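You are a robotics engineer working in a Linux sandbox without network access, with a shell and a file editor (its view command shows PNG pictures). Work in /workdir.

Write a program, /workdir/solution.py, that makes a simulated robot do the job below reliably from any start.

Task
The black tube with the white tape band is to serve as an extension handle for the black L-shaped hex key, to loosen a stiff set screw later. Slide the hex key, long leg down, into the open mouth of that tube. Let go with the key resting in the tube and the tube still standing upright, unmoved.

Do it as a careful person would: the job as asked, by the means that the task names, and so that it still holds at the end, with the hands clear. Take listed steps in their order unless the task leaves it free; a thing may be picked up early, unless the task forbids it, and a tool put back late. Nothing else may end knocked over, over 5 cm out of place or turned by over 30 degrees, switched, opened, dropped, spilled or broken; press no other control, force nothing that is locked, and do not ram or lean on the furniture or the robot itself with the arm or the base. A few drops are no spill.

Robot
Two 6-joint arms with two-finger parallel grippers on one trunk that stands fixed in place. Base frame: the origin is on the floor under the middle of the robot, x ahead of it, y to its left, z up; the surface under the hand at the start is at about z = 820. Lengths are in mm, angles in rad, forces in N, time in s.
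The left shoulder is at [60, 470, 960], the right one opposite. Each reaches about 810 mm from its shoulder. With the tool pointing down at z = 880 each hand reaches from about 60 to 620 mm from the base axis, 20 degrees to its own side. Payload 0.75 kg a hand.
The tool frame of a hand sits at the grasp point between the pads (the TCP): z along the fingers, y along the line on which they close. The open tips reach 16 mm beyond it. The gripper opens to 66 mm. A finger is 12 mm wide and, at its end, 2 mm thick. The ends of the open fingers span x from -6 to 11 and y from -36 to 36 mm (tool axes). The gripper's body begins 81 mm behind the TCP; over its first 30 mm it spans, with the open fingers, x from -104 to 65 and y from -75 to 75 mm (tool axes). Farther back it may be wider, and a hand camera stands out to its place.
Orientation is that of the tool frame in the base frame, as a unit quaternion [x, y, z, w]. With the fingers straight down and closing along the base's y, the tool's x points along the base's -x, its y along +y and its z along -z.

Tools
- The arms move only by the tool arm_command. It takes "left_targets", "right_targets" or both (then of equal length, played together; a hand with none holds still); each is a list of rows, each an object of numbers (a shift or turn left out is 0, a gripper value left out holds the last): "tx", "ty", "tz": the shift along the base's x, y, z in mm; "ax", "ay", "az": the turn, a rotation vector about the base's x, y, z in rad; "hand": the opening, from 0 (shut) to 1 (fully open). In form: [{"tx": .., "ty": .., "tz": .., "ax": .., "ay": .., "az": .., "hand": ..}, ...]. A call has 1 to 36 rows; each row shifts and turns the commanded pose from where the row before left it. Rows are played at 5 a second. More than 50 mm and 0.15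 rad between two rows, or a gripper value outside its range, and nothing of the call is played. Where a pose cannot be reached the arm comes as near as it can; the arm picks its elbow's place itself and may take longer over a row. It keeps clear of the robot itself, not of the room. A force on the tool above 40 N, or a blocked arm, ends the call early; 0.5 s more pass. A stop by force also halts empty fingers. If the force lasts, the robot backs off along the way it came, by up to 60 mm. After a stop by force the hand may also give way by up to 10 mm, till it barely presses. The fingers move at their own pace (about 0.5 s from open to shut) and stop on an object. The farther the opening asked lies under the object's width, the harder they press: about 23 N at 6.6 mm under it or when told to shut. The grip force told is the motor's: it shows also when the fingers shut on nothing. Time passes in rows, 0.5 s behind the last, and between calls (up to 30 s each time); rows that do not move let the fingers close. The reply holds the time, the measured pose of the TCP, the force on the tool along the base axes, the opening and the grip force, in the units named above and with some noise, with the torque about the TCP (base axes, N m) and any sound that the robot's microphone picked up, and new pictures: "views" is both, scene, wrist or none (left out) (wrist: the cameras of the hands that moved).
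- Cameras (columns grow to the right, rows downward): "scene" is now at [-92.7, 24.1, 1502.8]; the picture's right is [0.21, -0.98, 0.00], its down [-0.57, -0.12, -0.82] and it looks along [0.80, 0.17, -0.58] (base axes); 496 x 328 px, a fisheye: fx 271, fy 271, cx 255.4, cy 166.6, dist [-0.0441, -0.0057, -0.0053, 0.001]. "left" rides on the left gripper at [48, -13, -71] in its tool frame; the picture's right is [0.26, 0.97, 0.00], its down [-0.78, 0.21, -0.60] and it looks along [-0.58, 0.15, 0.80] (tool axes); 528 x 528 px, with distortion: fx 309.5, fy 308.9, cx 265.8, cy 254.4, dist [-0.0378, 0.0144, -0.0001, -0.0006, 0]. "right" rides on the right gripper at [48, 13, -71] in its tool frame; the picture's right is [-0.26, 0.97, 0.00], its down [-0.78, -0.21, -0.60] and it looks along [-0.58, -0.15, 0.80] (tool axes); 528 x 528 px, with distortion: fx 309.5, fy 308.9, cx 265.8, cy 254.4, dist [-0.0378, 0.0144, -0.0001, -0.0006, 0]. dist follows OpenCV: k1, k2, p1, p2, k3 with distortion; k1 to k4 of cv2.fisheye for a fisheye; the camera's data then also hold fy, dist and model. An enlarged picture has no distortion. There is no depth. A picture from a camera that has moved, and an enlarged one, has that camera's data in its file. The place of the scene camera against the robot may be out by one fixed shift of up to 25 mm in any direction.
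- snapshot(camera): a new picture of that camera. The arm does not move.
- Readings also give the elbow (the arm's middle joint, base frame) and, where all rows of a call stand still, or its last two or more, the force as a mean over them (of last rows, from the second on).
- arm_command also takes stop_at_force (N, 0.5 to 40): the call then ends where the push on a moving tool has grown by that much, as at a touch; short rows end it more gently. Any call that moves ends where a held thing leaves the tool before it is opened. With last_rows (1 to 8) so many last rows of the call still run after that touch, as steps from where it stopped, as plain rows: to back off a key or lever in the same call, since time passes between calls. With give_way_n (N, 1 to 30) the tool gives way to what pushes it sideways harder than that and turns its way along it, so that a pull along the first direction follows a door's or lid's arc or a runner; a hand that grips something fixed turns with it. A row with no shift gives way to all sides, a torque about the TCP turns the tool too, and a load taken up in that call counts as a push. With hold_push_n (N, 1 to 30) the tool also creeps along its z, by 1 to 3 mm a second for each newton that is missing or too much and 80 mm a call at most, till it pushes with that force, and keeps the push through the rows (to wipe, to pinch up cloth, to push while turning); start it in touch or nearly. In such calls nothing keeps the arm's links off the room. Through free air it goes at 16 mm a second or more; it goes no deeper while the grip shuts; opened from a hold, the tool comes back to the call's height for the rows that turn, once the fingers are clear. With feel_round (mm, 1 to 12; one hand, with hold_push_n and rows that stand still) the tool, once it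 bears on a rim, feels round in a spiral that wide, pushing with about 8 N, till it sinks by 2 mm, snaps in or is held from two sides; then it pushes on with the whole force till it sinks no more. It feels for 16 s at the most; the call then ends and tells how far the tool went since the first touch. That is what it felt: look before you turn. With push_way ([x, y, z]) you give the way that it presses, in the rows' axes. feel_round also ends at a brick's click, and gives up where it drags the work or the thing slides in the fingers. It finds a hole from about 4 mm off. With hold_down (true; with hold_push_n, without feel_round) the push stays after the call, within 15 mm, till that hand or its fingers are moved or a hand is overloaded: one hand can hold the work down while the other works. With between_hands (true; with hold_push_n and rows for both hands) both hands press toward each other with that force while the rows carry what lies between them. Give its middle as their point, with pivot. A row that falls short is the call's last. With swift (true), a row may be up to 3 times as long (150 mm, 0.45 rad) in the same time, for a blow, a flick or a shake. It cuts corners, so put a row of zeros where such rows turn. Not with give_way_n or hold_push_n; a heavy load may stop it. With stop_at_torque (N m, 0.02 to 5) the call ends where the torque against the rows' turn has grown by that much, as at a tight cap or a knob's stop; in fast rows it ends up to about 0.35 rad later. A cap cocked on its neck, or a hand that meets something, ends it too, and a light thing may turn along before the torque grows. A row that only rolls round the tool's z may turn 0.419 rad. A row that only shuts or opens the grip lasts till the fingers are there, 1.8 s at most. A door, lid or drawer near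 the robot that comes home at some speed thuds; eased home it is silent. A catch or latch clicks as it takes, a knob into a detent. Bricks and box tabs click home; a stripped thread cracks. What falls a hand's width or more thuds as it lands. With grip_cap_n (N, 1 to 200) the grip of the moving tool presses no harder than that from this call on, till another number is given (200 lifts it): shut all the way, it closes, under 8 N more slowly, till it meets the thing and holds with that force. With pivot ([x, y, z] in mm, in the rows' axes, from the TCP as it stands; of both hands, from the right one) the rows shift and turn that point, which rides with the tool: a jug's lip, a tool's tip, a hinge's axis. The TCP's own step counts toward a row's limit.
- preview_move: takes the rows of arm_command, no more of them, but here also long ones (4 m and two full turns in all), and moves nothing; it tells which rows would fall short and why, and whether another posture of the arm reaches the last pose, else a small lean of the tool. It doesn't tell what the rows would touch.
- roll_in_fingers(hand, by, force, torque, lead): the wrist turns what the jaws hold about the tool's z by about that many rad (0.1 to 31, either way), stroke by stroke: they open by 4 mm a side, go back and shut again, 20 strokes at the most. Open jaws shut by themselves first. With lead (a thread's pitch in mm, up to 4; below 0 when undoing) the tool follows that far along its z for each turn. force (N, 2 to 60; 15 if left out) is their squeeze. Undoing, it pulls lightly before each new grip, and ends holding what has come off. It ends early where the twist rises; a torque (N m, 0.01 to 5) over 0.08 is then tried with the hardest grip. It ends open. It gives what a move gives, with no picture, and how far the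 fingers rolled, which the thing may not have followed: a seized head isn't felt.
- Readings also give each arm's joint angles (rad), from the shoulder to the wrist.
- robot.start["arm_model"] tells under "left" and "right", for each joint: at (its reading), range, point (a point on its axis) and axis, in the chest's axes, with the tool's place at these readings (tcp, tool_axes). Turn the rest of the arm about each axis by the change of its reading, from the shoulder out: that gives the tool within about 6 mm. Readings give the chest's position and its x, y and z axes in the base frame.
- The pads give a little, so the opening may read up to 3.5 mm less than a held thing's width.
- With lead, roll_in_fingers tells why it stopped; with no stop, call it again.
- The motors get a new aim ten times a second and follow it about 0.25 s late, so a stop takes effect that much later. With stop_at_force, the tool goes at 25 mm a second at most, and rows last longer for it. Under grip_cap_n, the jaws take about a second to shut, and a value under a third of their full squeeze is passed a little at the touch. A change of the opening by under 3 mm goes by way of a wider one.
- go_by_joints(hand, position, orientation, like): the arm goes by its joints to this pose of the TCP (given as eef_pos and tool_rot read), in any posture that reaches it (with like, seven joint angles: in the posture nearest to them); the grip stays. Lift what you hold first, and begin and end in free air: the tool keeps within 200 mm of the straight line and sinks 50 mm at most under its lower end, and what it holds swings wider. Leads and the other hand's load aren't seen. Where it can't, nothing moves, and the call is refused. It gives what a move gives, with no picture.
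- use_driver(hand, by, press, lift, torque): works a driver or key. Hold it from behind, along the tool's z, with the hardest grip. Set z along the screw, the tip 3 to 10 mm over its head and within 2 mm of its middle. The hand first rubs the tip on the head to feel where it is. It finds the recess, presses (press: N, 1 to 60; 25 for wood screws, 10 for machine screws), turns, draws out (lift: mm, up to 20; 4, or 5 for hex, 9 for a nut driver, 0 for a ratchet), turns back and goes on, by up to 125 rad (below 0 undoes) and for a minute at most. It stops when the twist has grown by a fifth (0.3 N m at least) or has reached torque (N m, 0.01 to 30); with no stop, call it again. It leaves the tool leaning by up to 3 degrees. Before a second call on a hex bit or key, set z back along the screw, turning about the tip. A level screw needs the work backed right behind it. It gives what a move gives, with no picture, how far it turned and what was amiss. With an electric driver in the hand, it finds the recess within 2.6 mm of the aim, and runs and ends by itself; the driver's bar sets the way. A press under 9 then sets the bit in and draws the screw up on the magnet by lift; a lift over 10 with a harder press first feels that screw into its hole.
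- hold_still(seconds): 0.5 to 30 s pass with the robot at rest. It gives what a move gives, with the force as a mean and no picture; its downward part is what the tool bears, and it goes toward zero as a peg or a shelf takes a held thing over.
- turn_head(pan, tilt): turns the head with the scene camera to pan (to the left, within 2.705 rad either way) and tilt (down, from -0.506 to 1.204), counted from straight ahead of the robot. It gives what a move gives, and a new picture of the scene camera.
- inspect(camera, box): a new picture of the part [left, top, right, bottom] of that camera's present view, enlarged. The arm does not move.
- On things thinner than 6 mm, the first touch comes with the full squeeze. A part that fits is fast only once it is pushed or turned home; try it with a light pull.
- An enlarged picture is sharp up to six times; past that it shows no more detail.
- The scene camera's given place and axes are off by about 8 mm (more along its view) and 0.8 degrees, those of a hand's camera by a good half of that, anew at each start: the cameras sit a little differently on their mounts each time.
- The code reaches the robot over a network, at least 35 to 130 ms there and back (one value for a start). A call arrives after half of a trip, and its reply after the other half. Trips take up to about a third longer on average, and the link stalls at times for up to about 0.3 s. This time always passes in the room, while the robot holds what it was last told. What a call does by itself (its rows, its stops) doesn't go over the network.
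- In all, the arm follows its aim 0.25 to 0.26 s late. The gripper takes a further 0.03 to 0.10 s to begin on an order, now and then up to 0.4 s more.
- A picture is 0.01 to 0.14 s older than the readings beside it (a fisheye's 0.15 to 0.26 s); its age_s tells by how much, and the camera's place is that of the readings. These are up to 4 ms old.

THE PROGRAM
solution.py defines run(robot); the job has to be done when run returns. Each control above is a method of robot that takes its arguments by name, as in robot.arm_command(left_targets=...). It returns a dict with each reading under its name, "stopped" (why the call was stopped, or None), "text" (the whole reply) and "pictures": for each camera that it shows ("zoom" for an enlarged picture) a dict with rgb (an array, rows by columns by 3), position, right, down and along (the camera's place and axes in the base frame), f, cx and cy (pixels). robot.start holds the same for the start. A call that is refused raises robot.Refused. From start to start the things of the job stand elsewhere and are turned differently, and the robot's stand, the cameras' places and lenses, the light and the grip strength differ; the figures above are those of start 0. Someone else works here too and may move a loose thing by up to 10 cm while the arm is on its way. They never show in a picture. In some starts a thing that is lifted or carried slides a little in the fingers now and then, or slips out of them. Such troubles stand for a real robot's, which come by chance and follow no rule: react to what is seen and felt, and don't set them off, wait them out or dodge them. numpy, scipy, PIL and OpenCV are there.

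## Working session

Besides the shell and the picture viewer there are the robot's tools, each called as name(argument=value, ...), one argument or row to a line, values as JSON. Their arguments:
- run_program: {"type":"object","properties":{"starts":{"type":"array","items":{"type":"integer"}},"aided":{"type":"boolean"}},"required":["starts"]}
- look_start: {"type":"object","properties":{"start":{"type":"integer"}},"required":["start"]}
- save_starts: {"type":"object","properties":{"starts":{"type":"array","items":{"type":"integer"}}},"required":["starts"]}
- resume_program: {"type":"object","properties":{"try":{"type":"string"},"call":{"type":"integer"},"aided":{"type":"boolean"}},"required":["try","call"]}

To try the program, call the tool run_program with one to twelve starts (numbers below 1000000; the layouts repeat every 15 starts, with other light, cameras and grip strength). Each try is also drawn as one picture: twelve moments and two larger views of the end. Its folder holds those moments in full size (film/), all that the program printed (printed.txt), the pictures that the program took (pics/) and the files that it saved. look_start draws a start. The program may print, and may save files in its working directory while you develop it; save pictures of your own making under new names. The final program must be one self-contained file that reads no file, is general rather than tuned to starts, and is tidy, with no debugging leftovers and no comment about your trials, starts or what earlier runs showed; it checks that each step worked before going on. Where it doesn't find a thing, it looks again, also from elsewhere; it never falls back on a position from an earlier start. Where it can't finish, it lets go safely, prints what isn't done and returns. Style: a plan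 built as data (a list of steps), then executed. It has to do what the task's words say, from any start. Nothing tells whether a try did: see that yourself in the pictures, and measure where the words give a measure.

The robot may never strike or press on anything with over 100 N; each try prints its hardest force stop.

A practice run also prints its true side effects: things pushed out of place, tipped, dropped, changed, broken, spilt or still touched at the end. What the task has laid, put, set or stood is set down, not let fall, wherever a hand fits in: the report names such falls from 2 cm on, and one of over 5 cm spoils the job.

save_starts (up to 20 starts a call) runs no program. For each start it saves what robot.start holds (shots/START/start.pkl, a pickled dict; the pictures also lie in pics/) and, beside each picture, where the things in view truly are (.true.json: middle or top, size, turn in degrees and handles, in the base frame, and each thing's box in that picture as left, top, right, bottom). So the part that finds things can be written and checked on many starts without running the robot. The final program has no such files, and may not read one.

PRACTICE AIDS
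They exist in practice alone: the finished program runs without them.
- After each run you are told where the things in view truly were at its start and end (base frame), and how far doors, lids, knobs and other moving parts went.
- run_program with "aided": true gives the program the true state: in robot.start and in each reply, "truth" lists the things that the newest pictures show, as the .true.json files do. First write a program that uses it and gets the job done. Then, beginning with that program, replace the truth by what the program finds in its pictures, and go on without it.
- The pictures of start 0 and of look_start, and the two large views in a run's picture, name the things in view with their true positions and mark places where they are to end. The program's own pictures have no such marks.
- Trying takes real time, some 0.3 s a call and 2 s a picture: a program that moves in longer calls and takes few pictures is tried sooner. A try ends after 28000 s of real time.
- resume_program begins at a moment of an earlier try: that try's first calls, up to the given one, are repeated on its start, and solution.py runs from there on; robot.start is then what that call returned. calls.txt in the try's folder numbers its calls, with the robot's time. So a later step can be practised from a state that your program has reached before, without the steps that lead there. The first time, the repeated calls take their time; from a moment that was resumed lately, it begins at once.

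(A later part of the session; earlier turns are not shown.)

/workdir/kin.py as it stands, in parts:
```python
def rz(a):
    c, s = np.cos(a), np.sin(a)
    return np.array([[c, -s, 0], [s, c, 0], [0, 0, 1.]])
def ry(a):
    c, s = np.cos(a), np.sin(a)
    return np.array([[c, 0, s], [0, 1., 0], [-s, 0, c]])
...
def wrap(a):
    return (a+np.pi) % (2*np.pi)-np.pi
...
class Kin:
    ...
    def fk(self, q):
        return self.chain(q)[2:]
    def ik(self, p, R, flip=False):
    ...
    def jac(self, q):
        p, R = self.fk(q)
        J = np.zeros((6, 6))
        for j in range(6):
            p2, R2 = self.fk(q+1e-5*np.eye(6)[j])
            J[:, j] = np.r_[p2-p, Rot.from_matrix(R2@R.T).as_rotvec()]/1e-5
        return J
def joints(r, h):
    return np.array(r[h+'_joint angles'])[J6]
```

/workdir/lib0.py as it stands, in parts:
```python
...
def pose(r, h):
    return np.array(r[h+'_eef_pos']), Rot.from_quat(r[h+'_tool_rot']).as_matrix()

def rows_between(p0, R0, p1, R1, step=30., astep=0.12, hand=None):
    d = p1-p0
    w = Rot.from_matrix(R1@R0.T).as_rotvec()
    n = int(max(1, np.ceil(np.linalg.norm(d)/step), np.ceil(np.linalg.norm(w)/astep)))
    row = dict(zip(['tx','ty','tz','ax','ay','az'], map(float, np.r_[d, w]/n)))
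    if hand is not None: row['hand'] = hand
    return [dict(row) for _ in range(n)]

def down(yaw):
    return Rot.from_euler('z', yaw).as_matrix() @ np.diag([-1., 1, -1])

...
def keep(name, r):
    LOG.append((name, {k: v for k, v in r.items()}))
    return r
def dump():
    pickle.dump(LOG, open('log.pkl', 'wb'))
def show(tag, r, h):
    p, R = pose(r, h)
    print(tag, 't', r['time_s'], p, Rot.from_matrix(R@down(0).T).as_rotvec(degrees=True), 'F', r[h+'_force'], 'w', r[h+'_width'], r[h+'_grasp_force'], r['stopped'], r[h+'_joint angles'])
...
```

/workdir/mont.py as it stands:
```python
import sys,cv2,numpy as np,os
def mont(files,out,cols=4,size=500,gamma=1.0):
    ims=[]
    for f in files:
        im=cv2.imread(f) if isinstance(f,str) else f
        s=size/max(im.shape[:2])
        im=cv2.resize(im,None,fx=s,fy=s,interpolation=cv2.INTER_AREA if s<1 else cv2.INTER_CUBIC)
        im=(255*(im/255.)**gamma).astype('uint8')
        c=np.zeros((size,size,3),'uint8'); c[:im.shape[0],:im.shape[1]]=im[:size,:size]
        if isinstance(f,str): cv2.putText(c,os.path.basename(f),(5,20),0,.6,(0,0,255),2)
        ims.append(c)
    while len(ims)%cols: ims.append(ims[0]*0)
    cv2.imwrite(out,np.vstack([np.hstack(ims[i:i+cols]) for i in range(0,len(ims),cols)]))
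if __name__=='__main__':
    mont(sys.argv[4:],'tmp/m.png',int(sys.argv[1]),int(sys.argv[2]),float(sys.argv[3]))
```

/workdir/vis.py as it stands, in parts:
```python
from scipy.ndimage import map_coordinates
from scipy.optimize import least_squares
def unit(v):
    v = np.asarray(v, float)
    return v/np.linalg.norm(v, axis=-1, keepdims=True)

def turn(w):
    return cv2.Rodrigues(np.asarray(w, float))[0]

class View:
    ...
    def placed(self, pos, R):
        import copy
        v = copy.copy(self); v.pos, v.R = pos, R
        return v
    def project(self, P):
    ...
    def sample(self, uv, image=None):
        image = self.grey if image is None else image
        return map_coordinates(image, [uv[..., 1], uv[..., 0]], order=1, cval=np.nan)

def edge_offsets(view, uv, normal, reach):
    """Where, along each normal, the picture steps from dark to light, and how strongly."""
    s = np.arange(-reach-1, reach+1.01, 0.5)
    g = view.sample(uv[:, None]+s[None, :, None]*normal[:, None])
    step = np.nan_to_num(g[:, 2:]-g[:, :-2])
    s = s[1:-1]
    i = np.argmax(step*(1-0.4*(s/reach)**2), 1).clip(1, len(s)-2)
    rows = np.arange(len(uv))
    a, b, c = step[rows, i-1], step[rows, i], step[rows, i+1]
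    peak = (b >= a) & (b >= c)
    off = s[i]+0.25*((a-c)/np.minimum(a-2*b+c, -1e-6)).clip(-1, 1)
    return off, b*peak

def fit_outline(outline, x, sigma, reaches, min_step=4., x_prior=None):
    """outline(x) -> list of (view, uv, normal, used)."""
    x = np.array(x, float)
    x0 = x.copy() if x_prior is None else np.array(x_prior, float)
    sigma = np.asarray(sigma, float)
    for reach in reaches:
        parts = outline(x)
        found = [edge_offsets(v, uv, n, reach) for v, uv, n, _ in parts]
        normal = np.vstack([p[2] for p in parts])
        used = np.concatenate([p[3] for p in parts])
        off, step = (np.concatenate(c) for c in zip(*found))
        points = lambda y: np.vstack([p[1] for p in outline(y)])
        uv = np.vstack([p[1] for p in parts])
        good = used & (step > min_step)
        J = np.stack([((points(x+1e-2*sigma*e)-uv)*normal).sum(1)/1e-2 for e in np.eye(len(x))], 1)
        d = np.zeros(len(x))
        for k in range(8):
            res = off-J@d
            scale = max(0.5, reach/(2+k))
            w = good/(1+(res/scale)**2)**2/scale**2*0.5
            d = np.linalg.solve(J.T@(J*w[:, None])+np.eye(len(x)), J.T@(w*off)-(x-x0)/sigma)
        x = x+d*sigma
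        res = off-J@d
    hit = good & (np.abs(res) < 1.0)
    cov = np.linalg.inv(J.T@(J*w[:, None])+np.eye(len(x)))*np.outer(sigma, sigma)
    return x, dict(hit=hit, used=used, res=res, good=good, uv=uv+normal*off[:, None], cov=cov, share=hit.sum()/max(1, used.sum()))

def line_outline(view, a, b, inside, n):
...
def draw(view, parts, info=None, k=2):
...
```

View /workdir/tmp/a.png

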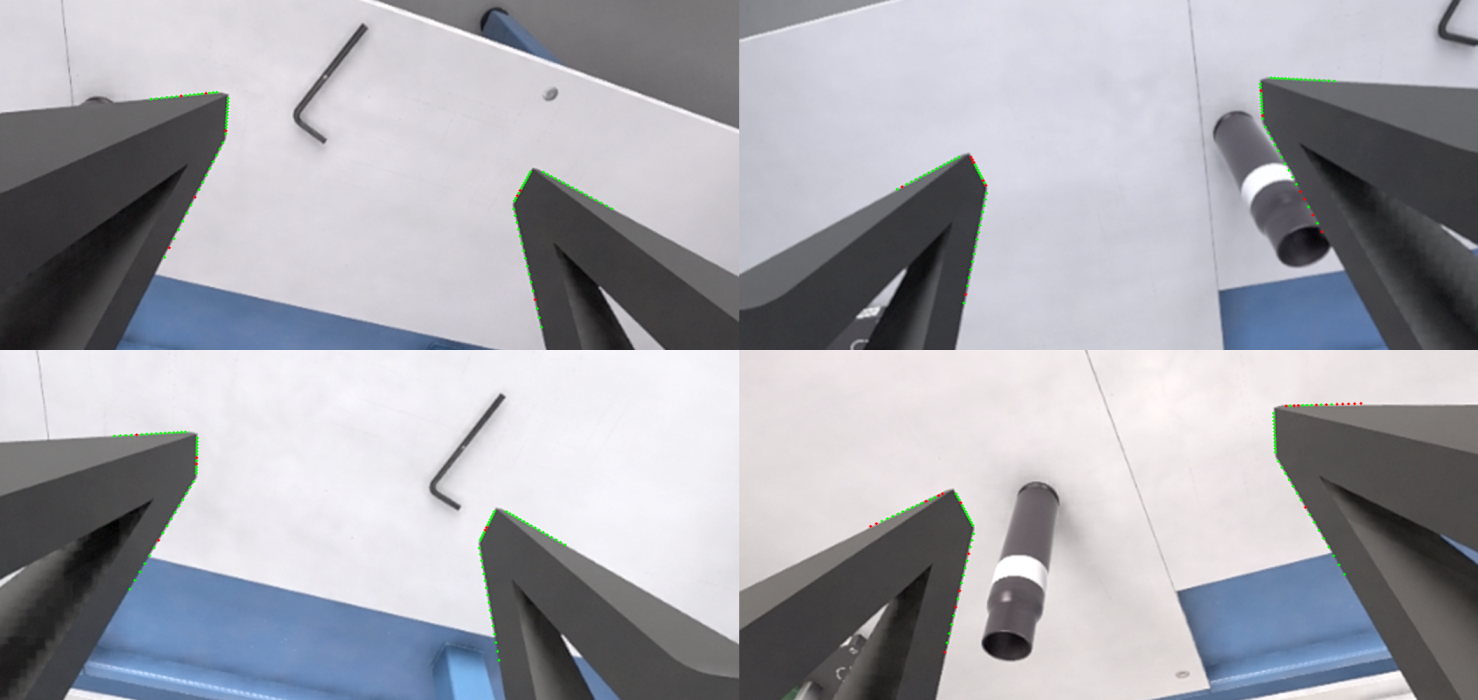

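```bash
cd /workdir; python3 - <<'EOF'
s=open('vis.py').read()
s=s.replace("from scipy.ndimage import map_coordinates","from scipy.ndimage import map_coordinates, gaussian_filter1d")
a=s.index("def edge_offsets"); b=s.index("def fit_outline")
s=s[:a]+'''def edge_offsets(view, uv, normal, reach):
    """Where, along each normal, the picture steps from dark to light, and how strongly."""
    s = np.arange(-reach-2, reach+2.01, 0.5)
    g = view.sample(uv[:, None]+s[None, :, None]*normal[:, None])
    step = np.nan_to_num(2*gaussian_filter1d(g, 1.2, axis=1, order=1, truncate=3))
    a, b, c, s = step[:, 3:-5], step[:, 4:-4], step[:, 5:-3], s[4:-4]
    peak = b*((b >= a) & (b >= c))
    i = np.arange(len(uv)), np.argmax(peak*(1-0.4*(s/reach)**2), 1)
    bend = np.minimum(a[i]-2*b[i]+c[i], -1e-6)
    return s[i[1]]+0.25*((a[i]-c[i])/bend).clip(-1, 1), peak[i]

'''+s[b:]
s+='''
HEX = 5/np.sqrt(3)*np.stack([np.cos(np.arange(6)*np.pi/3), np.sin(np.arange(6)*np.pi/3)], 1)
KEY_DIMS = [92.1, 33.1, 7.0, 1.0]

def key_outline(view, corner, R, dims=None):
    """Key frame: x along the long leg to its tip, y along the short leg."""
    long, short, bend, k = KEY_DIMS if dims is None else dims
    a = np.radians([15, 30, 45, 60, 75])
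    xs, ys = np.linspace(long-3, bend, 26), np.linspace(bend, short-3, 10)
    mid = np.vstack([np.c_[xs, 0*xs], bend*(1-np.c_[np.sin(a), np.cos(a)]), np.c_[0*ys, ys], [[long, 0], [0, short]]])
    a = np.r_[0*xs, a, 0*ys+np.pi/2, 0, np.pi/2]
    side, along = np.c_[np.sin(a), np.cos(a), 0*a], np.c_[-np.cos(a), np.sin(a), 0*a]
    along[-2] *= -1
    mid = np.c_[mid, 0*a]
    ring = mid[:, None]+k*(HEX[:, :1]*side[:, None]+HEX[:, 1:]*[0, 0, 1])
    uv = view.project(corner+ring@R.T)
    centre = view.project(corner+mid@R.T)
    t = unit(view.project(corner+(mid+along)@R.T)-centre)
    pts, nrm, used = [], [], []
    for sign in (1, -1):
        n = sign*t[:-2, ::-1]*[1, -1]
        pts.append(uv[np.arange(len(n)), np.argmax((uv[:-2]*n[:, None]).sum(2), 1)])
        nrm.append(n)
        used.append(np.ones(len(n), bool))
    for i in (-2, -1):
        nxt = np.roll(uv[i], 1, 0)
        m = (uv[i]+nxt)/2
        n = unit((nxt-uv[i])[:, ::-1]*[1, -1]+1e-9)
        n *= np.sign(((m-centre[i])*n).sum(1, keepdims=True))
        pts.append(m); nrm.append(n); used.append(n@t[i] > 0.7)
    return view, np.vstack(pts), np.vstack(nrm), np.concatenate(used)

TUBE_DIMS = [17.5, 16.6, 16.2, 14.3, 88., 106., 16.4]
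def tube_outline(view, foot, R=np.eye(3), dims=None):
    r_foot, r_low, r_high, r_neck, band0, band1, r_band = TUBE_DIMS if dims is None else dims
    eye = (view.pos-foot)@R
    D, facing = np.hypot(eye[0], eye[1]), np.arctan2(eye[1], eye[0])
    def place(z, r, a):
        z, r, a = np.broadcast_arrays(z, r, a)
        return view.project(foot+np.stack([r*np.cos(facing+a), r*np.sin(facing+a), z], -1)@R.T)
    def normals(uv, ahead, dark):
        n = unit((ahead-uv)[:, ::-1]*[1, -1])
        return n*-np.sign(((dark-uv)*n).sum(1, keepdims=True))
    z = np.r_[np.linspace(12, band0-5, 16), np.linspace(138, 150, 6)]
    r = np.where(z < 130, r_low+(r_high-r_low)*(z-12)/70, r_neck)
    pts, nrm = [], []
    for sign in (1, -1):
        a = sign*np.arccos(np.clip(r/D, 0, 1))
        uv = place(z, r, a)
        pts.append(uv); nrm.append(normals(uv, place(z+1, r, a), place(z, 0*r, a)))
    a = np.radians(np.linspace(-65, 65, 12))
    for z, r, aa, dark in [(152., r_neck, np.pi+a*1.2, -3), (0.5, r_foot, a, 3), (band0, r_band, a, -3), (band1, r_band, a, 3)]:
        uv = place(z, r, aa)
        pts.append(uv); nrm.append(normals(uv, place(z, r, aa+0.02), place(z+dark, r, aa)))
    uv = np.vstack(pts)
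    return view, uv, np.vstack(nrm), np.ones(len(uv), bool)
'''
open('vis.py','w').write(s)
EOF
cat > t.py <<'EOF'
exec(open('lib0.py').read()); exec(open('kin.py').read()); exec(open('vis.py').read())
import mont
L=dict(pickle.load(open('runs/002_start0/log.pkl','rb')))
ims=[]
v=View(L['z2']['pictures']['zoom'])
R0=rz(np.radians(-23))@np.diag([-1.,1,-1]); c0=np.array([345,95,822.5])+rz(np.radians(-23))@[44.6,-15.1,0]
uv=v.project(c0); v.c=v.c+np.array([128,362])*528/500-uv
f=lambda x:[key_outline(v,c0+x[:3],turn(x[3:6])@R0,x[6:])]
x=np.r_[np.zeros(6),KEY_DIMS]
x,info=fit_outline(f,x,[10,10,10,.02,.02,.1,.01,3,3,.1],[40,20,10,5,3,2,2]); print(x,info['share'],np.abs(info['res'][info['hit']]).mean())
ims.append(draw(v,f(x),info))
for name,px in [('z',(203,385)),('z3',(128,90))]:
    v=View(L[name]['pictures']['zoom']); foot=np.array([427,-85,820.])
    v.c=v.c+np.array(px)*v.rgb.shape[0]/500-v.project(foot)
    f=lambda x:[tube_outline(v,foot+x[:3],turn([x[3],x[4],0]),x[5:])]
    x=np.r_[np.zeros(5),TUBE_DIMS]
    x,info=fit_outline(f,x,[10,10,10,.01,.01,.05,1,1,1,5,5,.5] if name=='z' else [10,10,10,.05,.05,.05,1,1,1,5,5,.5],[30,20,10,5,3,2,2],min_step=2); print(x,info['share'],np.abs(info['res'][info['hit']]).mean())
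    ims.append(draw(v,f(x),info))
mont.mont(ims,'tmp/a.png',3,660)
EOF
python3 t.py
```

```text
[-2.67 -2.07 -0.82 -0.   -0.01 -0.06 92.1  32.86  7.8   0.96] 1.0 0.09986336116927572
[ -4.95   2.08  11.61  -0.01   0.01  17.5   16.76  17.19  14.34  90.98 110.13  16.8 ] 0.9565217391304348 0.2064680869557195
[  1.65   0.48  -1.36   0.    -0.02  17.5   16.43  16.62  13.91  91.15 110.69  16.8 ] 0.7717391304347826 0.1707577888431732
```

View /workdir/tmp/a.png

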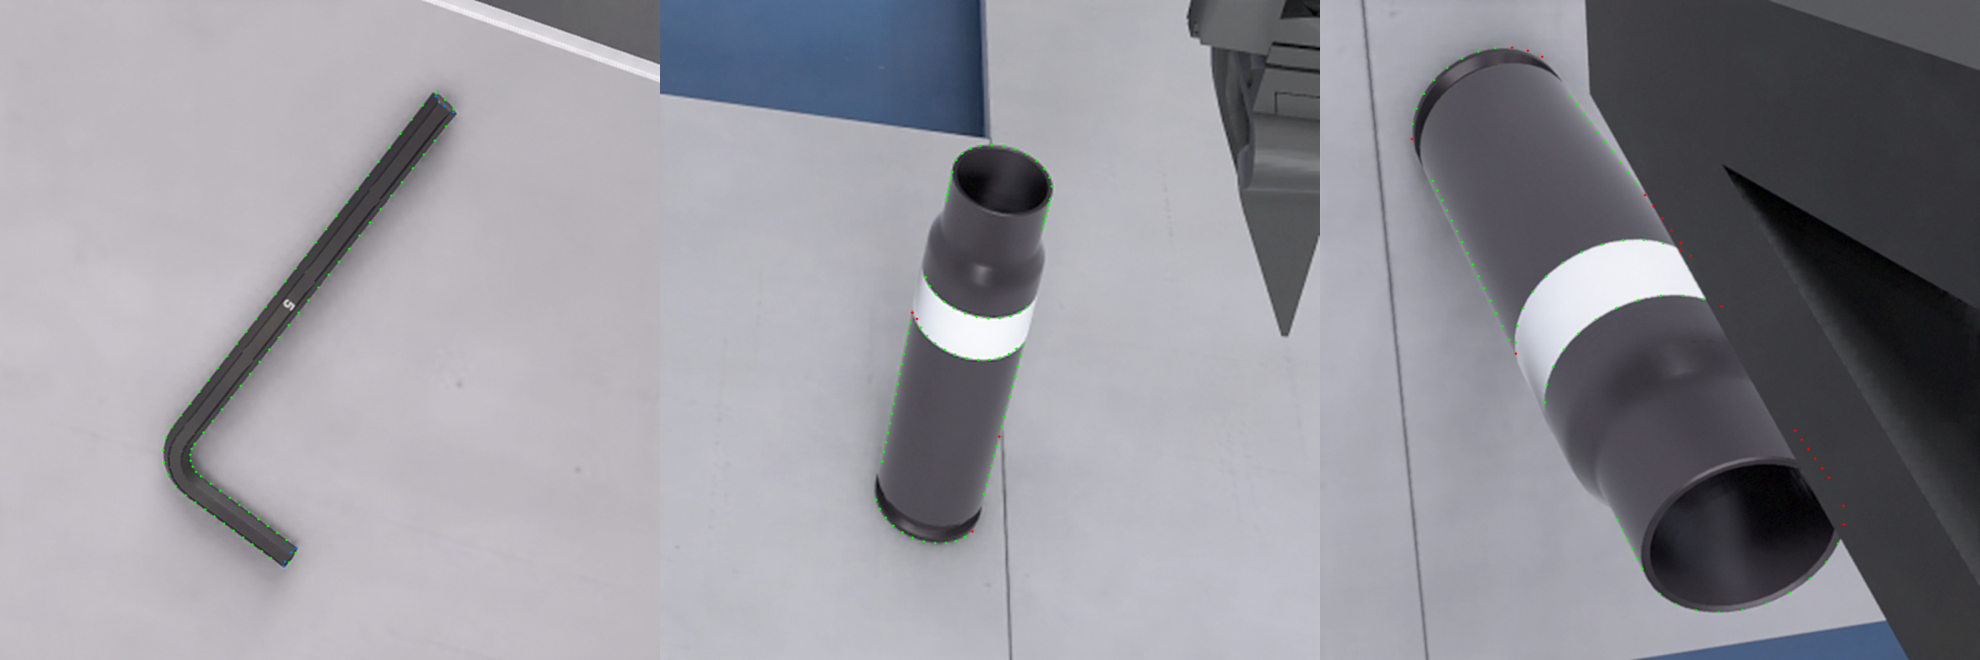

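```bash
cd /workdir; sed -i 's/KEY_DIMS = .*/KEY_DIMS = [92.1, 33.0, 8.0, 0.97]/; s/TUBE_DIMS = .*/TUBE_DIMS = [17.5, 16.6, 16.75, 14.1, 91., 110.3, 16.8]/' vis.py
cat > vis2.py <<'EOF'
BENCH = 820.
def finger_outline(view, width):
    """view in the tool frame"""
    out = []
    p1, p2 = np.array([8., 0, 16.5]), np.array([-2.1, 0.05, 16.75])
    c, a0 = p2+[-7.9, 1.5, -30], p1+[0, 1.46, 0]
    a1 = a0+[5.14, 5.29, -20]
    for s in (-1, 1):
        m = np.array([1, s, 1])
        for a, b, t0, t1, inside in [(p1, p2, .1, .9, [0, 1, -1]), (p2, c, .05, .8, [1, .3, 0]), (a0, a1, .1, 1., [-1, 0, 0])]:
            ends = [(a+t*(b-a)+[0, width/2, 0])*m for t in (t0, t1)]
            uv, n = line_outline(view, *ends, m*inside, 14)
            out.append((view, uv, n, np.ones(14, bool)))
    return out

def contrast(view, uv, normal, gap=3.):
    g = np.log(view.sample(np.stack([uv+gap*normal, uv-gap*normal]))+10)
    return np.nan_to_num(g[0]-g[1]).clip(-.3, .6).mean(-1)

def fit_mount(view, width):
    cam = lambda x: view.placed(view.pos+x[:3], turn(x[3:])@view.R)
    parts = finger_outline(view, width)
    uv, n = np.vstack([p[1] for p in parts]), np.vstack([p[2] for p in parts])
    J = np.stack([np.vstack([p[1] for p in finger_outline(cam(e), width)])-uv for e in np.eye(6)[:3]])
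    g = np.mgrid[-12:12.1:1.5, -12:12.1:1.5, -12:12.1:1.5].reshape(3, -1).T
    best = g[np.argmax(contrast(view, uv+np.tensordot(g, J, 1), n))]
    f = lambda x: finger_outline(cam(x), width)
    x, info = fit_outline(f, np.r_[best, 0, 0, 0], [4, 4, 4, .005, .005, .005], [8, 4, 2, 2], x_prior=np.zeros(6))
    return x, info, f(x)

def find_key(view, centre, half, height=BENCH+2.5, cell=1.5):
    n = int(half/cell)
    g = np.arange(-n, n+1)*cell
    X, Y = np.meshgrid(g, g)
    flat = view.sample(view.project(np.stack([X+centre[0], Y+centre[1], 0*X+height], -1)))
    flat = np.log(np.nan_to_num(flat, nan=40.)+10).astype(np.float32)
    k = int(round(7/cell))
    def shift(a, dx, dy):
        return np.roll(a, (-int(round(dy/cell)), -int(round(dx/cell))), (0, 1))
    def run(a, length, axis):
        m = int(length/cell) | 1
        return cv2.blur(a, (m, 1) if axis else (1, m))
    best = (-1,)
    for deg in range(0, 180, 3):
        M = cv2.getRotationMatrix2D((n, n), deg, 1)
        im = cv2.warpAffine(flat, M, flat.shape)
        ridge = [((np.minimum(np.roll(im, k, ax), np.roll(im, -k, ax))-im)/0.6).clip(0, 1) for ax in (0, 1)]
        long, short = run(ridge[0], 80, 1), run(ridge[1], 22, 0)
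        past_x, past_y = run(ridge[0], 8, 1), run(ridge[1], 8, 0)
        for sx in (1, -1):
            leg = 0.7*shift(long, 50*sx, 0)-0.15*(shift(past_x, 103*sx, 0)+shift(past_x, -11*sx, 0))
            for sy in (1, -1):
                score = leg+0.3*shift(short, 0, 20*sy)-0.1*(shift(past_y, 0, 43*sy)+shift(past_y, 0, -11*sy))
                _, top, _, at = cv2.minMaxLoc(score)
                if top > best[0]:
                    A = rz(np.radians(deg))
                    best = (top, np.r_[centre[:2], height]+A@[g[at[0]], g[at[1]], 0], A@np.diag([sx, sy, sx*sy]))
    return best

def find_tube(view, centre, half, cell=3.):
    g = np.arange(-half, half+1, cell)
    foot = np.stack(np.meshgrid(g+centre[0], g+centre[1], [BENCH]), -1).reshape(-1, 3)
    near = unit((view.pos-foot)*[1, 1, 0])
    side = near[:, [1, 0, 2]]*[-1, 1, 0]
    def shade(heights, spots):
        P = [foot+[0, 0, z]+a*near+b*side for z in heights for a, b in spots]
        return np.log(np.nan_to_num(view.sample(view.project(np.stack(P))), nan=100.)+10)
    face = [(16, 0), (13, 10), (13, -10)]
    band = shade([97, 104], face).mean(0)
    dark = np.vstack([shade([15, 35, 55, 70, 82], face), shade([120, 135, 146], [(14, 0)])])
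    beside = np.vstack([shade([10, 40, 70], [(0, 25), (0, -25)]), shade([-16], [(17, 0)])])
    score = ((band-dark)/0.7).clip(-1, 1).mean(0)*0.6+((beside-dark.mean(0))/0.7).clip(-1, 1).mean(0)*0.4
    i = np.argmax(score)
    return score[i], foot[i]
EOF
cat > t.py <<'EOF'
exec(open('lib0.py').read()); exec(open('kin.py').read()); exec(open('vis.py').read()); exec(open('vis2.py').read())
import json
for s in range(20):
    d=pickle.load(open(f'shots/{s}/start.pkl','rb')); T=json.load(open(f'shots/{s}/pics/000_scene.true.json'))['things']
    t=time.time(); out=[]
    for h in ['left','right']:
        P,R=pose(d,h); v=View(d['pictures'][h]); v=v.placed((v.pos-P)@R,R.T@v.R)
        x,info,_=fit_mount(v,d[h+'_width']); out+=[x[:3].round(1),round(info['share'],2)]
    v=View(d['pictures']['scene'])
    sc,c,R=find_key(v,np.array([420,100]),330)
    c0=np.array(T[0]['centre'])+rz(np.radians(T[0]['yaw']))@[44.6,-15.1,0]
    st,foot=find_tube(v,np.array([420,0]),330)
    print(s,*out,'key',round(sc,2),(c-c0)[:2].round(),round(np.degrees(wrap(np.arctan2(-R[1,0],-R[0,0])-np.radians(T[0]['yaw'])))),R[2,2],'tube',round(st,2),(foot-T[2]['centre'])[:2],round(time.time()-t,1))
EOF
python3 t.py
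```

```text
0 [-1.2  0.1  4.1] 1.0 [-2.9 -2.4 -0.7] 0.98 key 0.83 [28. 15.] 2 -1.0 tube 1.0 [29.  4.] 1.5
1 [ 5.5  2.1 -5.7] 1.0 [ 3.5  3.1 -3.2] 1.0 key 0.87 [-8.  7.] 1 -1.0 tube 1.0 [-6.  5.] 1.1
2 [ 1.4  1.3 -0.8] 1.0 [-3.3  1.8 -0.6] 0.9 key 0.79 [12.  9.] 0 -1.0 tube 1.0 [8. 3.] 1.5
3 [-0.7  7.3  0.4] 1.0 [-8.5 -3.3  4.6] 1.0 key 0.77 [-329. -281.] -80 1.0 tube 1.0 [ 8. 12.] 1.2
4 [-1.   3.9 -3.5] 1.0 [-1.  -1.6  4. ] 1.0 key 0.78 [ -93. -437.] -143 -1.0 tube 0.95 [-17.   4.] 1.4
5 [-1.9 -0.9  0.6] 1.0 [ 0.3 -3.7 -3.8] 1.0 key 0.84 [ 349. -144.] 65 1.0 tube 1.0 [29. -3.] 1.1
6 [-0.8 -0.3 -2.4] 1.0 [-7.6 -0.2  2.5] 1.0 key 0.96 [ -0. -16.] 0 -1.0 tube 1.0 [  3. -26.] 1.4
7 [-2.1 -0.6  2.2] 1.0 [-8.  -1.4  5. ] 0.99 key 0.73 [-128.  314.] 177 -1.0 tube 0.92 [ 25. -12.] 1.0
8 [-0.8  5.2  1.1] 1.0 [3.5 1.3 0.9] 0.83 key 0.8 [ 54. 238.] -167 -1.0 tube 1.0 [11. -3.] 1.4
9 [-0.2  2.7  1.6] 1.0 [-1.5 -2.2 -1.3] 1.0 key 0.74 [-507.  -94.] -87 1.0 tube 1.0 [20. 16.] 1.1
10 [-3.1 -3.5 -2.2] 1.0 [-5.3 -2.   3.6] 1.0 key 0.8 [-367. -259.] -139 1.0 tube 1.0 [-4.  5.] 1.4
11 [-4.4 -3.5 -1.9] 0.99 [ 4.6 -1.5 -2.4] 1.0 key 0.82 [-7. -2.] 1 -1.0 tube 0.74 [199. -52.] 1.1
12 [-0.5 -1.2 -4.8] 1.0 [-1.8 -2.9 -0.6] 0.9 key 0.81 [247.  26.] -158 1.0 tube 0.98 [ 3. -7.] 1.6
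13 [-2.8  1.9  0.9] 0.82 [ 0.8 -1.3 -5.2] 1.0 key 0.76 [-157. -338.] 91 -1.0 tube 1.0 [-7.  6.] 1.0
14 [-1.4  1.9 -3.7] 1.0 [ 0.6  1.5 -4.1] 1.0 key 0.71 [-209.  -82.] 135 -1.0 tube 1.0 [-6. -1.] 1.4
15 [ 7.2 -4.  -8.2] 1.0 [-1.5  4.  -7.4] 0.86 key 0.86 [ 4. 13.] 2 -1.0 tube 1.0 [-1. 10.] 1.0
16 [1.  2.3 3.3] 1.0 [ 4.6  2.5 -7.6] 1.0 key 0.8 [-146.  367.] 160 1.0 tube 1.0 [ 15. -19.] 1.2
17 [ 5.2  0.7 -2.8] 1.0 [-2.5 -1.8  5.2] 0.7 key 0.8 [18. 15.] 0 -1.0 tube 1.0 [14.  9.] 1.0
18 [0.9 2.7 2.6] 1.0 [10.3  1.2 -0.3] 0.96 key 0.76 [-328. -249.] -80 1.0 tube 1.0 [  8. -24.] 1.6
19 [0.8 1.8 0.2] 1.0 [-1.7 -0.4 -3.5] 1.0 key 0.76 [-125.  243.] -155 -1.0 tube 0.83 [ 37. -11.] 1.1
```

```bash
cd /workdir; python3 - <<'EOF'
s=open('vis2.py').read()
s=s.replace("""    k = int(round(7/cell))
""","""    k = int(round(7/cell))
    bright = np.percentile(flat, 80)
""")
s=s.replace("""        ridge = [((np.minimum(np.roll(im, k, ax), np.roll(im, -k, ax))-im)/0.6).clip(0, 1) for ax in (0, 1)]
""","""        sides = [np.minimum(np.roll(im, k, ax), np.roll(im, -k, ax)) for ax in (0, 1)]
        ridge = [((s-im)/0.6).clip(0, 1)*((s-bright+0.5)/0.2).clip(0, 1) for s in sides]
""")
open('vis2.py','w').write(s)
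EOF
python3 t.py | cut -d'k' -f2
cat > arm.py <<'EOF'
class Arm:
    def __init__(self, robot, hand):
        self.robot, self.hand = robot, hand
        self.kin = Kin(robot.start, hand)
        self.read(robot.start)
        self.cmd = pose(robot.start, hand)
        self.bias = np.zeros(6)
        self.play = np.array([4, 16, 9, 5, 8, 4])*1e-3
        v = self.tool_view(robot.start['pictures'][hand], False)
        self.mount, info, _ = fit_mount(v, self.width)
        print(hand, 'mount', self.mount, info['share'])
    def read(self, r):
        self.r = r
        self.p, self.R = pose(r, self.hand)
        self.q = joints(r, self.hand)
        for _ in range(2):
            p, R = self.kin.fk(self.q)
            J = self.kin.jac(self.q)*np.array([3, 3, 3, 500, 500, 500])[:, None]
            e = np.r_[3*(self.p-p), 500*Rot.from_matrix(self.R@R.T).as_rotvec()]
            self.q = self.q+np.linalg.solve(J.T@J+np.eye(6)*500**2, J.T@e+500**2*(joints(r, self.hand)-self.q))
        self.width = r[self.hand+'_width']
        return r
    def tool_view(self, pic, mounted=True):
        v = View(pic)
        v = v.placed((v.pos-self.p)@self.R, self.R.T@v.R)
        if not mounted:
            self.nominal = v.pos, v.R
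            return v
        return v.placed(self.nominal[0]+self.mount[:3], turn(self.mount[3:])@self.nominal[1])
    def world_view(self, pic):
        v = self.tool_view(pic)
        return v.placed(self.p+self.R@v.pos, self.R@v.R)
    def send(self, poses, hand=None, step=45., **kw):
        rows = []
        for p, R in poses:
            rows += rows_between(*self.cmd, p, R, step=step, astep=0.14, hand=hand)
            self.cmd = p, R
        for i in range(0, len(rows), 36):
            last = i+36 >= len(rows)
            r = self.read(self.robot.arm_command(**{self.hand+'_targets': rows[i:i+36]}, **(kw if last else {})))
            if r['stopped']: print('STOPPED', r['stopped']); break
        return r
    def near(self, p, R):
        sols = [self.kin.ik(p, R, f) for f in (False, True)]
        return min(sols, key=lambda q: np.abs(q-self.q).sum())
    def glide(self, p, R, step=10., **kw):
        n = int(np.ceil(max(np.linalg.norm(p-self.p)/step, Rot.from_matrix(R@self.R.T).magnitude()/0.1, 1)))
        w = Rot.from_matrix(R@self.R.T).as_rotvec()
        path = [self.q]+[self.near(self.p+(p-self.p)*t, turn(w*t)@self.R) for t in np.arange(1, n+1)/n]
        q0 = self.q
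        cmds = []
        for a, b in zip(path, path[1:]):
            way = np.where(np.abs(b-a)*n > 1e-3, np.sign(b-a), 0)
            if not cmds: cmds.append(a+self.bias+self.play*way)
            cmds.append(b+self.bias+self.play*way)
        r = self.send([self.kin.fk(q) for q in cmds], **kw)
        err = path[-1]-self.q
        moved = (np.abs(self.q-q0) > 2e-3) | (way*err > 0)
        self.bias += np.where((way != 0) & moved, err, 0)
        return r
    def settle(self, p, R, tol=0.8, tries=4, **kw):
        errs = []
        for _ in range(tries):
            self.glide(p, R, **kw)
            errs.append(round(np.linalg.norm(p-self.p), 1))
            if errs[-1] < tol: break
        print('  settle', errs, self.p-p, self.bias*1000)
    def grip(self, width, **kw):
        return self.send([self.cmd]*2, hand=width/66, **kw)
EOF
cat > e4.py <<'EOF'
def truth(r, name):
    return [t for t in r.get('truth', []) if t['name'] == name]
def run(robot):
    r = robot.start
    L, Rr = Arm(robot, 'left'), Arm(robot, 'right')
    k = truth(r, 'hex key')[0]
    Rk = rz(np.radians(k['yaw']))@np.diag([-1., 1, -1])
    corner = np.array(k['centre'])+[0, 0, .5]+rz(np.radians(k['yaw']))@[44.6, -15.1, 0]
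    Rr.send([(np.array([250, -380, 1060.]), down(0))])
    pics = robot.turn_head(pan=0.25, tilt=0.9)['pictures']
    def zoom(P, half):
        uv = project(pics['scene'], P)[0]
        r = keep('zoom', robot.inspect(camera='scene', box=[int(uv[0]-half), int(uv[1]-half), int(uv[0]+half), int(uv[1]+half)]))
        print('truth', truth(r, 'hex key'), 'tcp', L.p, L.width)
    def grasp_pose(corner, Rk, up):
        R = np.c_[-Rk[:, 1], Rk[:, 0], Rk[:, 2]]
        return corner+Rk[:, 1]*29-R@[3, 0, 14+up], R
    p, R = grasp_pose(corner, Rk, 60)
    q = L.kin.ik(p, R); print('q', q)
    L.send([L.kin.fk(L.q+(q-L.q)*t) for t in np.linspace(0, 1, 25)], hand=0.55)
    for up in (60, 30, 12, 4):
        L.settle(*grasp_pose(corner, Rk, up))
        v = L.world_view(keep('look', robot.snapshot(camera='left'))['pictures']['left'])
        if up == 60:
            sc, corner, Rk = find_key(v, corner+Rk[:, 0]*30, 130); print(sc)
        f = lambda x: [key_outline(v, corner+x[:3], turn(x[3:])@Rk)]
        x, info = fit_outline(f, np.zeros(6), [8, 8, 8, .05, .05, .05], [12, 6, 3, 2, 2])
        cv2.imwrite(f'fit{up}.png', draw(v, f(x), info))
        corner, Rk = corner+x[:3], turn(x[3:])@Rk
        print(up, 'corner', corner, 'normal', Rk[:, 2]*57.3, 'yaw', np.degrees(np.arctan2(-Rk[1, 0], -Rk[0, 0])), info['share'], np.sqrt(np.diag(info['cov']))*[1, 1, 1, 57, 57, 57])
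        if up == 30: L.grip(20)
    p, R = grasp_pose(corner, Rk, 0)
    for up in (2, 0, -1.5, -3, -4.5):
        p, R = grasp_pose(corner, Rk, up)
        b = L.bias.copy(); L.glide(p, R); L.bias = b
        print(up, L.p-p, L.r['left_force'])
    r = L.grip(0, views='wrist'); show('shut', r, 'left'); zoom(L.p, 28)
    L.glide(L.p+[0, 0, 40], L.R, views='wrist'); show('lift', L.r, 'left'); zoom(L.p, 28)
    L.glide(L.p+[0, 0, 100], L.R, views='wrist'); show('lift', L.r, 'left'); zoom(L.p, 32)
    L.read(robot.hold_still(seconds=20)); zoom(L.p, 32)
    q = L.kin.ik(np.array([380, 100, 1000.]), rz(-0.9)@ry(np.pi/2)@rz(0)@rz(-np.pi/2)); print(q)
    q = L.kin.ik(np.array([380, 100, 1000.]), rz(-0.9)@ry(np.pi/2)@rz(0)@rz(-np.pi/2), True); print(q)
    L.send([L.kin.fk(L.q+(q-L.q)*t) for t in np.linspace(0, 1, 35)], views='wrist'); show('up', L.r, 'left'); zoom(L.p-[0, 0, 30], 35)
    L.read(robot.hold_still(seconds=20)); zoom(L.p-[0, 0, 30], 35)
    dump()
EOF
cat lib0.py kin.py vis.py vis2.py arm.py e4.py > solution.py
```

```text
ey 0.83 [28. 15.] 2 -1.0 tube 1.0 [29.  4.] 1.5
ey 0.87 [-8.  7.] 1 -1.0 tube 1.0 [-6.  5.] 1.1
ey 0.79 [12.  9.] 0 -1.0 tube 1.0 [8. 3.] 1.4
ey 0.7 [  39. -477.] -167 1.0 tube 1.0 [ 8. 12.] 1.1
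ey 0.75 [-11.   1.] 1 -1.0 tube 0.95 [-17.   4.] 1.3
ey 0.71 [33.  2.] 2 -1.0 tube 1.0 [29. -3.] 1.1
ey 0.96 [ -0. -16.] 0 -1.0 tube 1.0 [  3. -26.] 1.4
ey 0.7 [ 155. -361.] 0 1.0 tube 0.92 [ 25. -12.] 1.1
ey 0.7 [-201. -438.] 10 1.0 tube 1.0 [11. -3.] 1.4
ey 0.7 [-140. -356.] -174 -1.0 tube 1.0 [20. 16.] 1.0
ey 0.76 [3. 6.] -1 -1.0 tube 1.0 [-4.  5.] 1.4
ey 0.82 [-7. -2.] 1 -1.0 tube 0.74 [199. -52.] 1.0
ey 0.7 [-255. -325.] 121 1.0 tube 0.98 [ 3. -7.] 1.0
ey 0.7 [-95. 332.] -98 -1.0 tube 1.0 [-7.  6.] 1.0
ey 0.7 [-53. 259.] -132 -1.0 tube 1.0 [-6. -1.] 1.1
ey 0.86 [ 4. 13.] 2 -1.0 tube 1.0 [-1. 10.] 1.0
ey 0.7 [-172. -308.] 169 1.0 tube 1.0 [ 15. -19.] 1.0
ey 0.8 [18. 15.] 0 -1.0 tube 1.0 [14.  9.] 1.0
ey 0.7 [ -35. -476.] 19 1.0 tube 1.0 [  8. -24.] 1.0
ey 0.7 [33.  2.] 1 -1.0 tube 0.83 [ 37. -11.] 1.0
```

run_program(
  starts=[0],
  aided=true,
)

```text
start 0: the program ran to its end; ended at 83 s after 39 calls; force stops 0; side effects: hex key is still touched; picture: runs/005_start0/film.png
truly, at the start (base frame, mm): hex key middle [345.0, 95.0, 822.0], turned -23.0 degrees; short tube top [427.0, -85.0, 831.0], turned 129.0 degrees; white-taped tube middle [427.0, -85.0, 896.0], turned 129.0 degrees; gauge plunger middle [600.0, -500.0, 1096.0], slid to -0.0 (shut 0.0, open 45.0)
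truly, at the end (base frame, mm): hex key middle [404.0, 41.0, 899.0], turned -33.0 degrees; short tube top [427.0, -85.0, 831.0], turned 129.0 degrees; white-taped tube middle [427.0, -85.0, 896.0], turned 129.0 degrees; gauge plunger middle [600.0, -500.0, 1096.0], slid to -0.0 (shut 0.0, open 45.0); check scale middle [385.0, -730.0, 829.0], turned -90.0 degrees
truly, parts that move: gauge plunger slides from 0 (shut) to 45 (open) mm: -0 at the start, -0 to -0 on the way, -0 at the end
 -11.76 -11.82  11.9   -2.88 -10.94]
12 corner [380.15  71.15 820.47] normal [ -0.4    1.97 -57.26] yaw -25.19418421856432 0.8837209302325582 [0.08 0.18 0.87 1.38 1.16 0.21]
  settle [np.float64(6.3), np.float64(1.3), np.float64(1.7), np.float64(3.1)] [-1.91 -1.77 -1.76] [-6.34 -2.47 -8.89 11.99 -6.29 -7.88]
4 corner [380.44  71.13 819.71] normal [ -0.42   2.94 -57.22] yaw -25.190892425226277 0.8255813953488372 [0.08 0.21 0.8  1.31 1.15 0.25]
2 [-0.4   0.88  0.13] [-11.3, 14.6, 0.5]
0 [0.31 0.47 1.03] [-13.6, 13.7, 4.7]
-1.5 [0.82 0.2  2.42] [-0.5, 0.5, 11.0]
-3 [0.83 0.32 3.92] [7.3, -6.0, 16.5]
-4.5 [1.04 0.04 5.62] [-8.6, 11.7, 10.6]
shut t 31.5 [394.2  98.8 835.9] [ 2.3  -1.45 64.83] F [-9.1, 9.1, 10.3] w 4.3 22.8 None [0.848, 0.668, 0.0, 1.325, -0.03, 1.182, 1.991]
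truth [{'name': 'hex key', 'centre': [345.0, 94.0, 823.0], 'size': [95.0, 36.0, 5.0], 'yaw': -23.0, 'tilt': 0, 'foot_top_z': [820.0, 825.0], 'handles': [[330.0, 83.0, 823.0]]}] tcp [394.2  98.8 835.9] 4.3
lift t 33.2 [394.1  98.9 871.5] [ 2.78 -1.57 64.98] F [-1.1, 0.5, -8.9] w 4.3 23.2 None [0.852, 0.625, 0.0, 1.276, -0.035, 1.281, 1.995]
truth [{'name': 'hex key', 'centre': [345.0, 94.0, 859.0], 'size': [95.0, 36.0, 5.0], 'yaw': -22.0, 'tilt': 1, 'foot_top_z': [856.0, 861.0], 'handles': [[330.0, 84.0, 858.0]]}] tcp [394.1  98.9 871.5] 4.3
lift t 36.0 [395.4  98.2 970.8] [ 3.02 -1.69 64.82] F [-1.0, 1.6, -8.0] w 4.3 22.9 None [0.85, 0.56, 0.0, 1.052, -0.035, 1.574, 1.981]
truth [{'name': 'hex key', 'centre': [347.0, 94.0, 958.0], 'size': [95.0, 36.0, 5.0], 'yaw': -22.0, 'tilt': 1, 'foot_top_z': [955.0, 961.0], 'handles': [[332.0, 83.0, 958.0]]}] tcp [395.4  98.2 970.8] 4.3
truth [{'name': 'hex key', 'centre': [347.0, 93.0, 965.0], 'size': [95.0, 36.0, 5.0], 'yaw': -23.0, 'tilt': 1, 'foot_top_z': [962.0, 968.0], 'handles': [[333.0, 83.0, 965.0]]}] tcp [396.5  97.5 978.7] 4.3
[ 0.83  0.19  2.33  3.05  0.95 -1.52]
[ 0.83  0.19  2.33 -0.09 -0.95  1.62]
up t 62.2 [436.5  50.9 928.1] [-52.48 -17.    45.02] F [9.1, -13.1, -5.5] w 4.3 23.1 None [0.841, 0.349, 0.0, 1.841, -0.449, 0.016, 2.136]
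truth [{'name': 'hex key', 'centre': [404.0, 39.0, 895.0], 'size': [95.0, 36.0, 5.0], 'yaw': -33.0, 'tilt': 55, 'foot_top_z': [853.0, 938.0], 'handles': [[388.0, 32.0, 890.0]]}] tcp [436.5  50.9 928.1] 4.3
truth [{'name': 'hex key', 'centre': [404.0, 41.0, 899.0], 'size': [95.0, 36.0, 5.0], 'yaw': -33.0, 'tilt': 55, 'foot_top_z': [856.0, 941.0], 'handles': [[389.0, 33.0, 893.0]]}] tcp [436.9  52.5 931.9] 4.3
```

```bash
cd /workdir; d=$(ls -d runs/*|tail -1); head -c 2500 $d/printed.txt;  python3 mont.py 4 480 0.7 $d/fit60.png $d/fit4.png $(ls $d/pics/*.png | grep -v /000_ | tail -10)
```

```text
left mount [-1.21  0.08  4.06  0.    0.    0.  ] 1.0
right mount [-2.9  -2.37 -0.67 -0.01 -0.    0.01] 0.9761904761904762
q [ 0.85  0.58  1.27 -0.    1.29  2.02]
  settle [np.float64(4.2), np.float64(1.8), np.float64(1.5), np.float64(1.1)] [-0.46 -0.93 -0.3 ] [ -9.1  -10.6   -3.36  23.36  -1.84 -15.2 ]
0.9974157810211182
60 corner [379.64  72.73 821.48] normal [ -1.12   0.72 -57.28] yaw -25.144354010897242 1.0 [0.09 0.27 1.4  1.75 0.57 0.16]
  settle [np.float64(3.3), np.float64(0.6)] [0.2  0.56 0.03] [ -5.42   0.05 -12.58  21.19  -4.08 -15.11]
30 corner [379.95  71.53 821.08] normal [ -0.27   1.08 -57.29] yaw -25.15089384629451 0.9655172413793104 [0.08 0.16 0.96 1.44 1.3  0.16]
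  settle [np.float64(1.8), np.float64(2.0), np.float64(1.7), np.float64(2.0)] [-1.67 -0.2  -1.15] [ -6.09 -11.76 -11.82  11.9   -2.88 -10.94]
12 corner [380.15  71.15 820.47] normal [ -0.4    1.97 -57.26] yaw -25.19418421856432 0.8837209302325582 [0.08 0.18 0.87 1.38 1.16 0.21]
  settle [np.float64(6.3), np.float64(1.3), np.float64(1.7), np.float64(3.1)] [-1.91 -1.77 -1.76] [-6.34 -2.47 -8.89 11.99 -6.29 -7.88]
4 corner [380.44  71.13 819.71] normal [ -0.42   2.94 -57.22] yaw -25.190892425226277 0.8255813953488372 [0.08 0.21 0.8  1.31 1.15 0.25]
2 [-0.4   0.88  0.13] [-11.3, 14.6, 0.5]
0 [0.31 0.47 1.03] [-13.6, 13.7, 4.7]
-1.5 [0.82 0.2  2.42] [-0.5, 0.5, 11.0]
-3 [0.83 0.32 3.92] [7.3, -6.0, 16.5]
-4.5 [1.04 0.04 5.62] [-8.6, 11.7, 10.6]
shut t 31.5 [394.2  98.8 835.9] [ 2.3  -1.45 64.83] F [-9.1, 9.1, 10.3] w 4.3 22.8 None [0.848, 0.668, 0.0, 1.325, -0.03, 1.182, 1.991]
truth [{'name': 'hex key', 'centre': [345.0, 94.0, 823.0], 'size': [95.0, 36.0, 5.0], 'yaw': -23.0, 'tilt': 0, 'foot_top_z': [820.0, 825.0], 'handles': [[330.0, 83.0, 823.0]]}] tcp [394.2  98.8 835.9] 4.3
lift t 33.2 [394.1  98.9 871.5] [ 2.78 -1.57 64.98] F [-1.1, 0.5, -8.9] w 4.3 23.2 None [0.852, 0.625, 0.0, 1.276, -0.035, 1.281, 1.995]
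truth [{'name': 'hex key', 'centre': [345.0, 94.0, 859.0], 'size': [95.0, 36.0, 5.0], 'yaw': -22.0, 'tilt': 1, 'foot_top_z': [856.0, 861.0], 'handles': [[330.0, 84.0, 858.0]]}] tcp [394.1  98.9 871.5] 4.3
lift t 36.0 [395.4  98.2 970.8] [ 3.02 -1.69 64.82] F [-1.0, 1.6, -8.0] w 4.3 22.9 None [0.85, 0.56, 0.0, 1.052, -0.035, 1.574, 1.981]
truth [{'name': 'hex key', 'centre': [347.0, 94.0, 958.0], 'size': [95.0, 36.0, 5.0], 'yaw': -22.0, 'tilt': 1, 'foot_top_z': [955.0, 961.0], 'handles': [[332.0, 83.0, 958.0]]}] tcp [395.4  98.2 970.8] 4.3
truth [{'name': 'hex key', 'centre': [3
```

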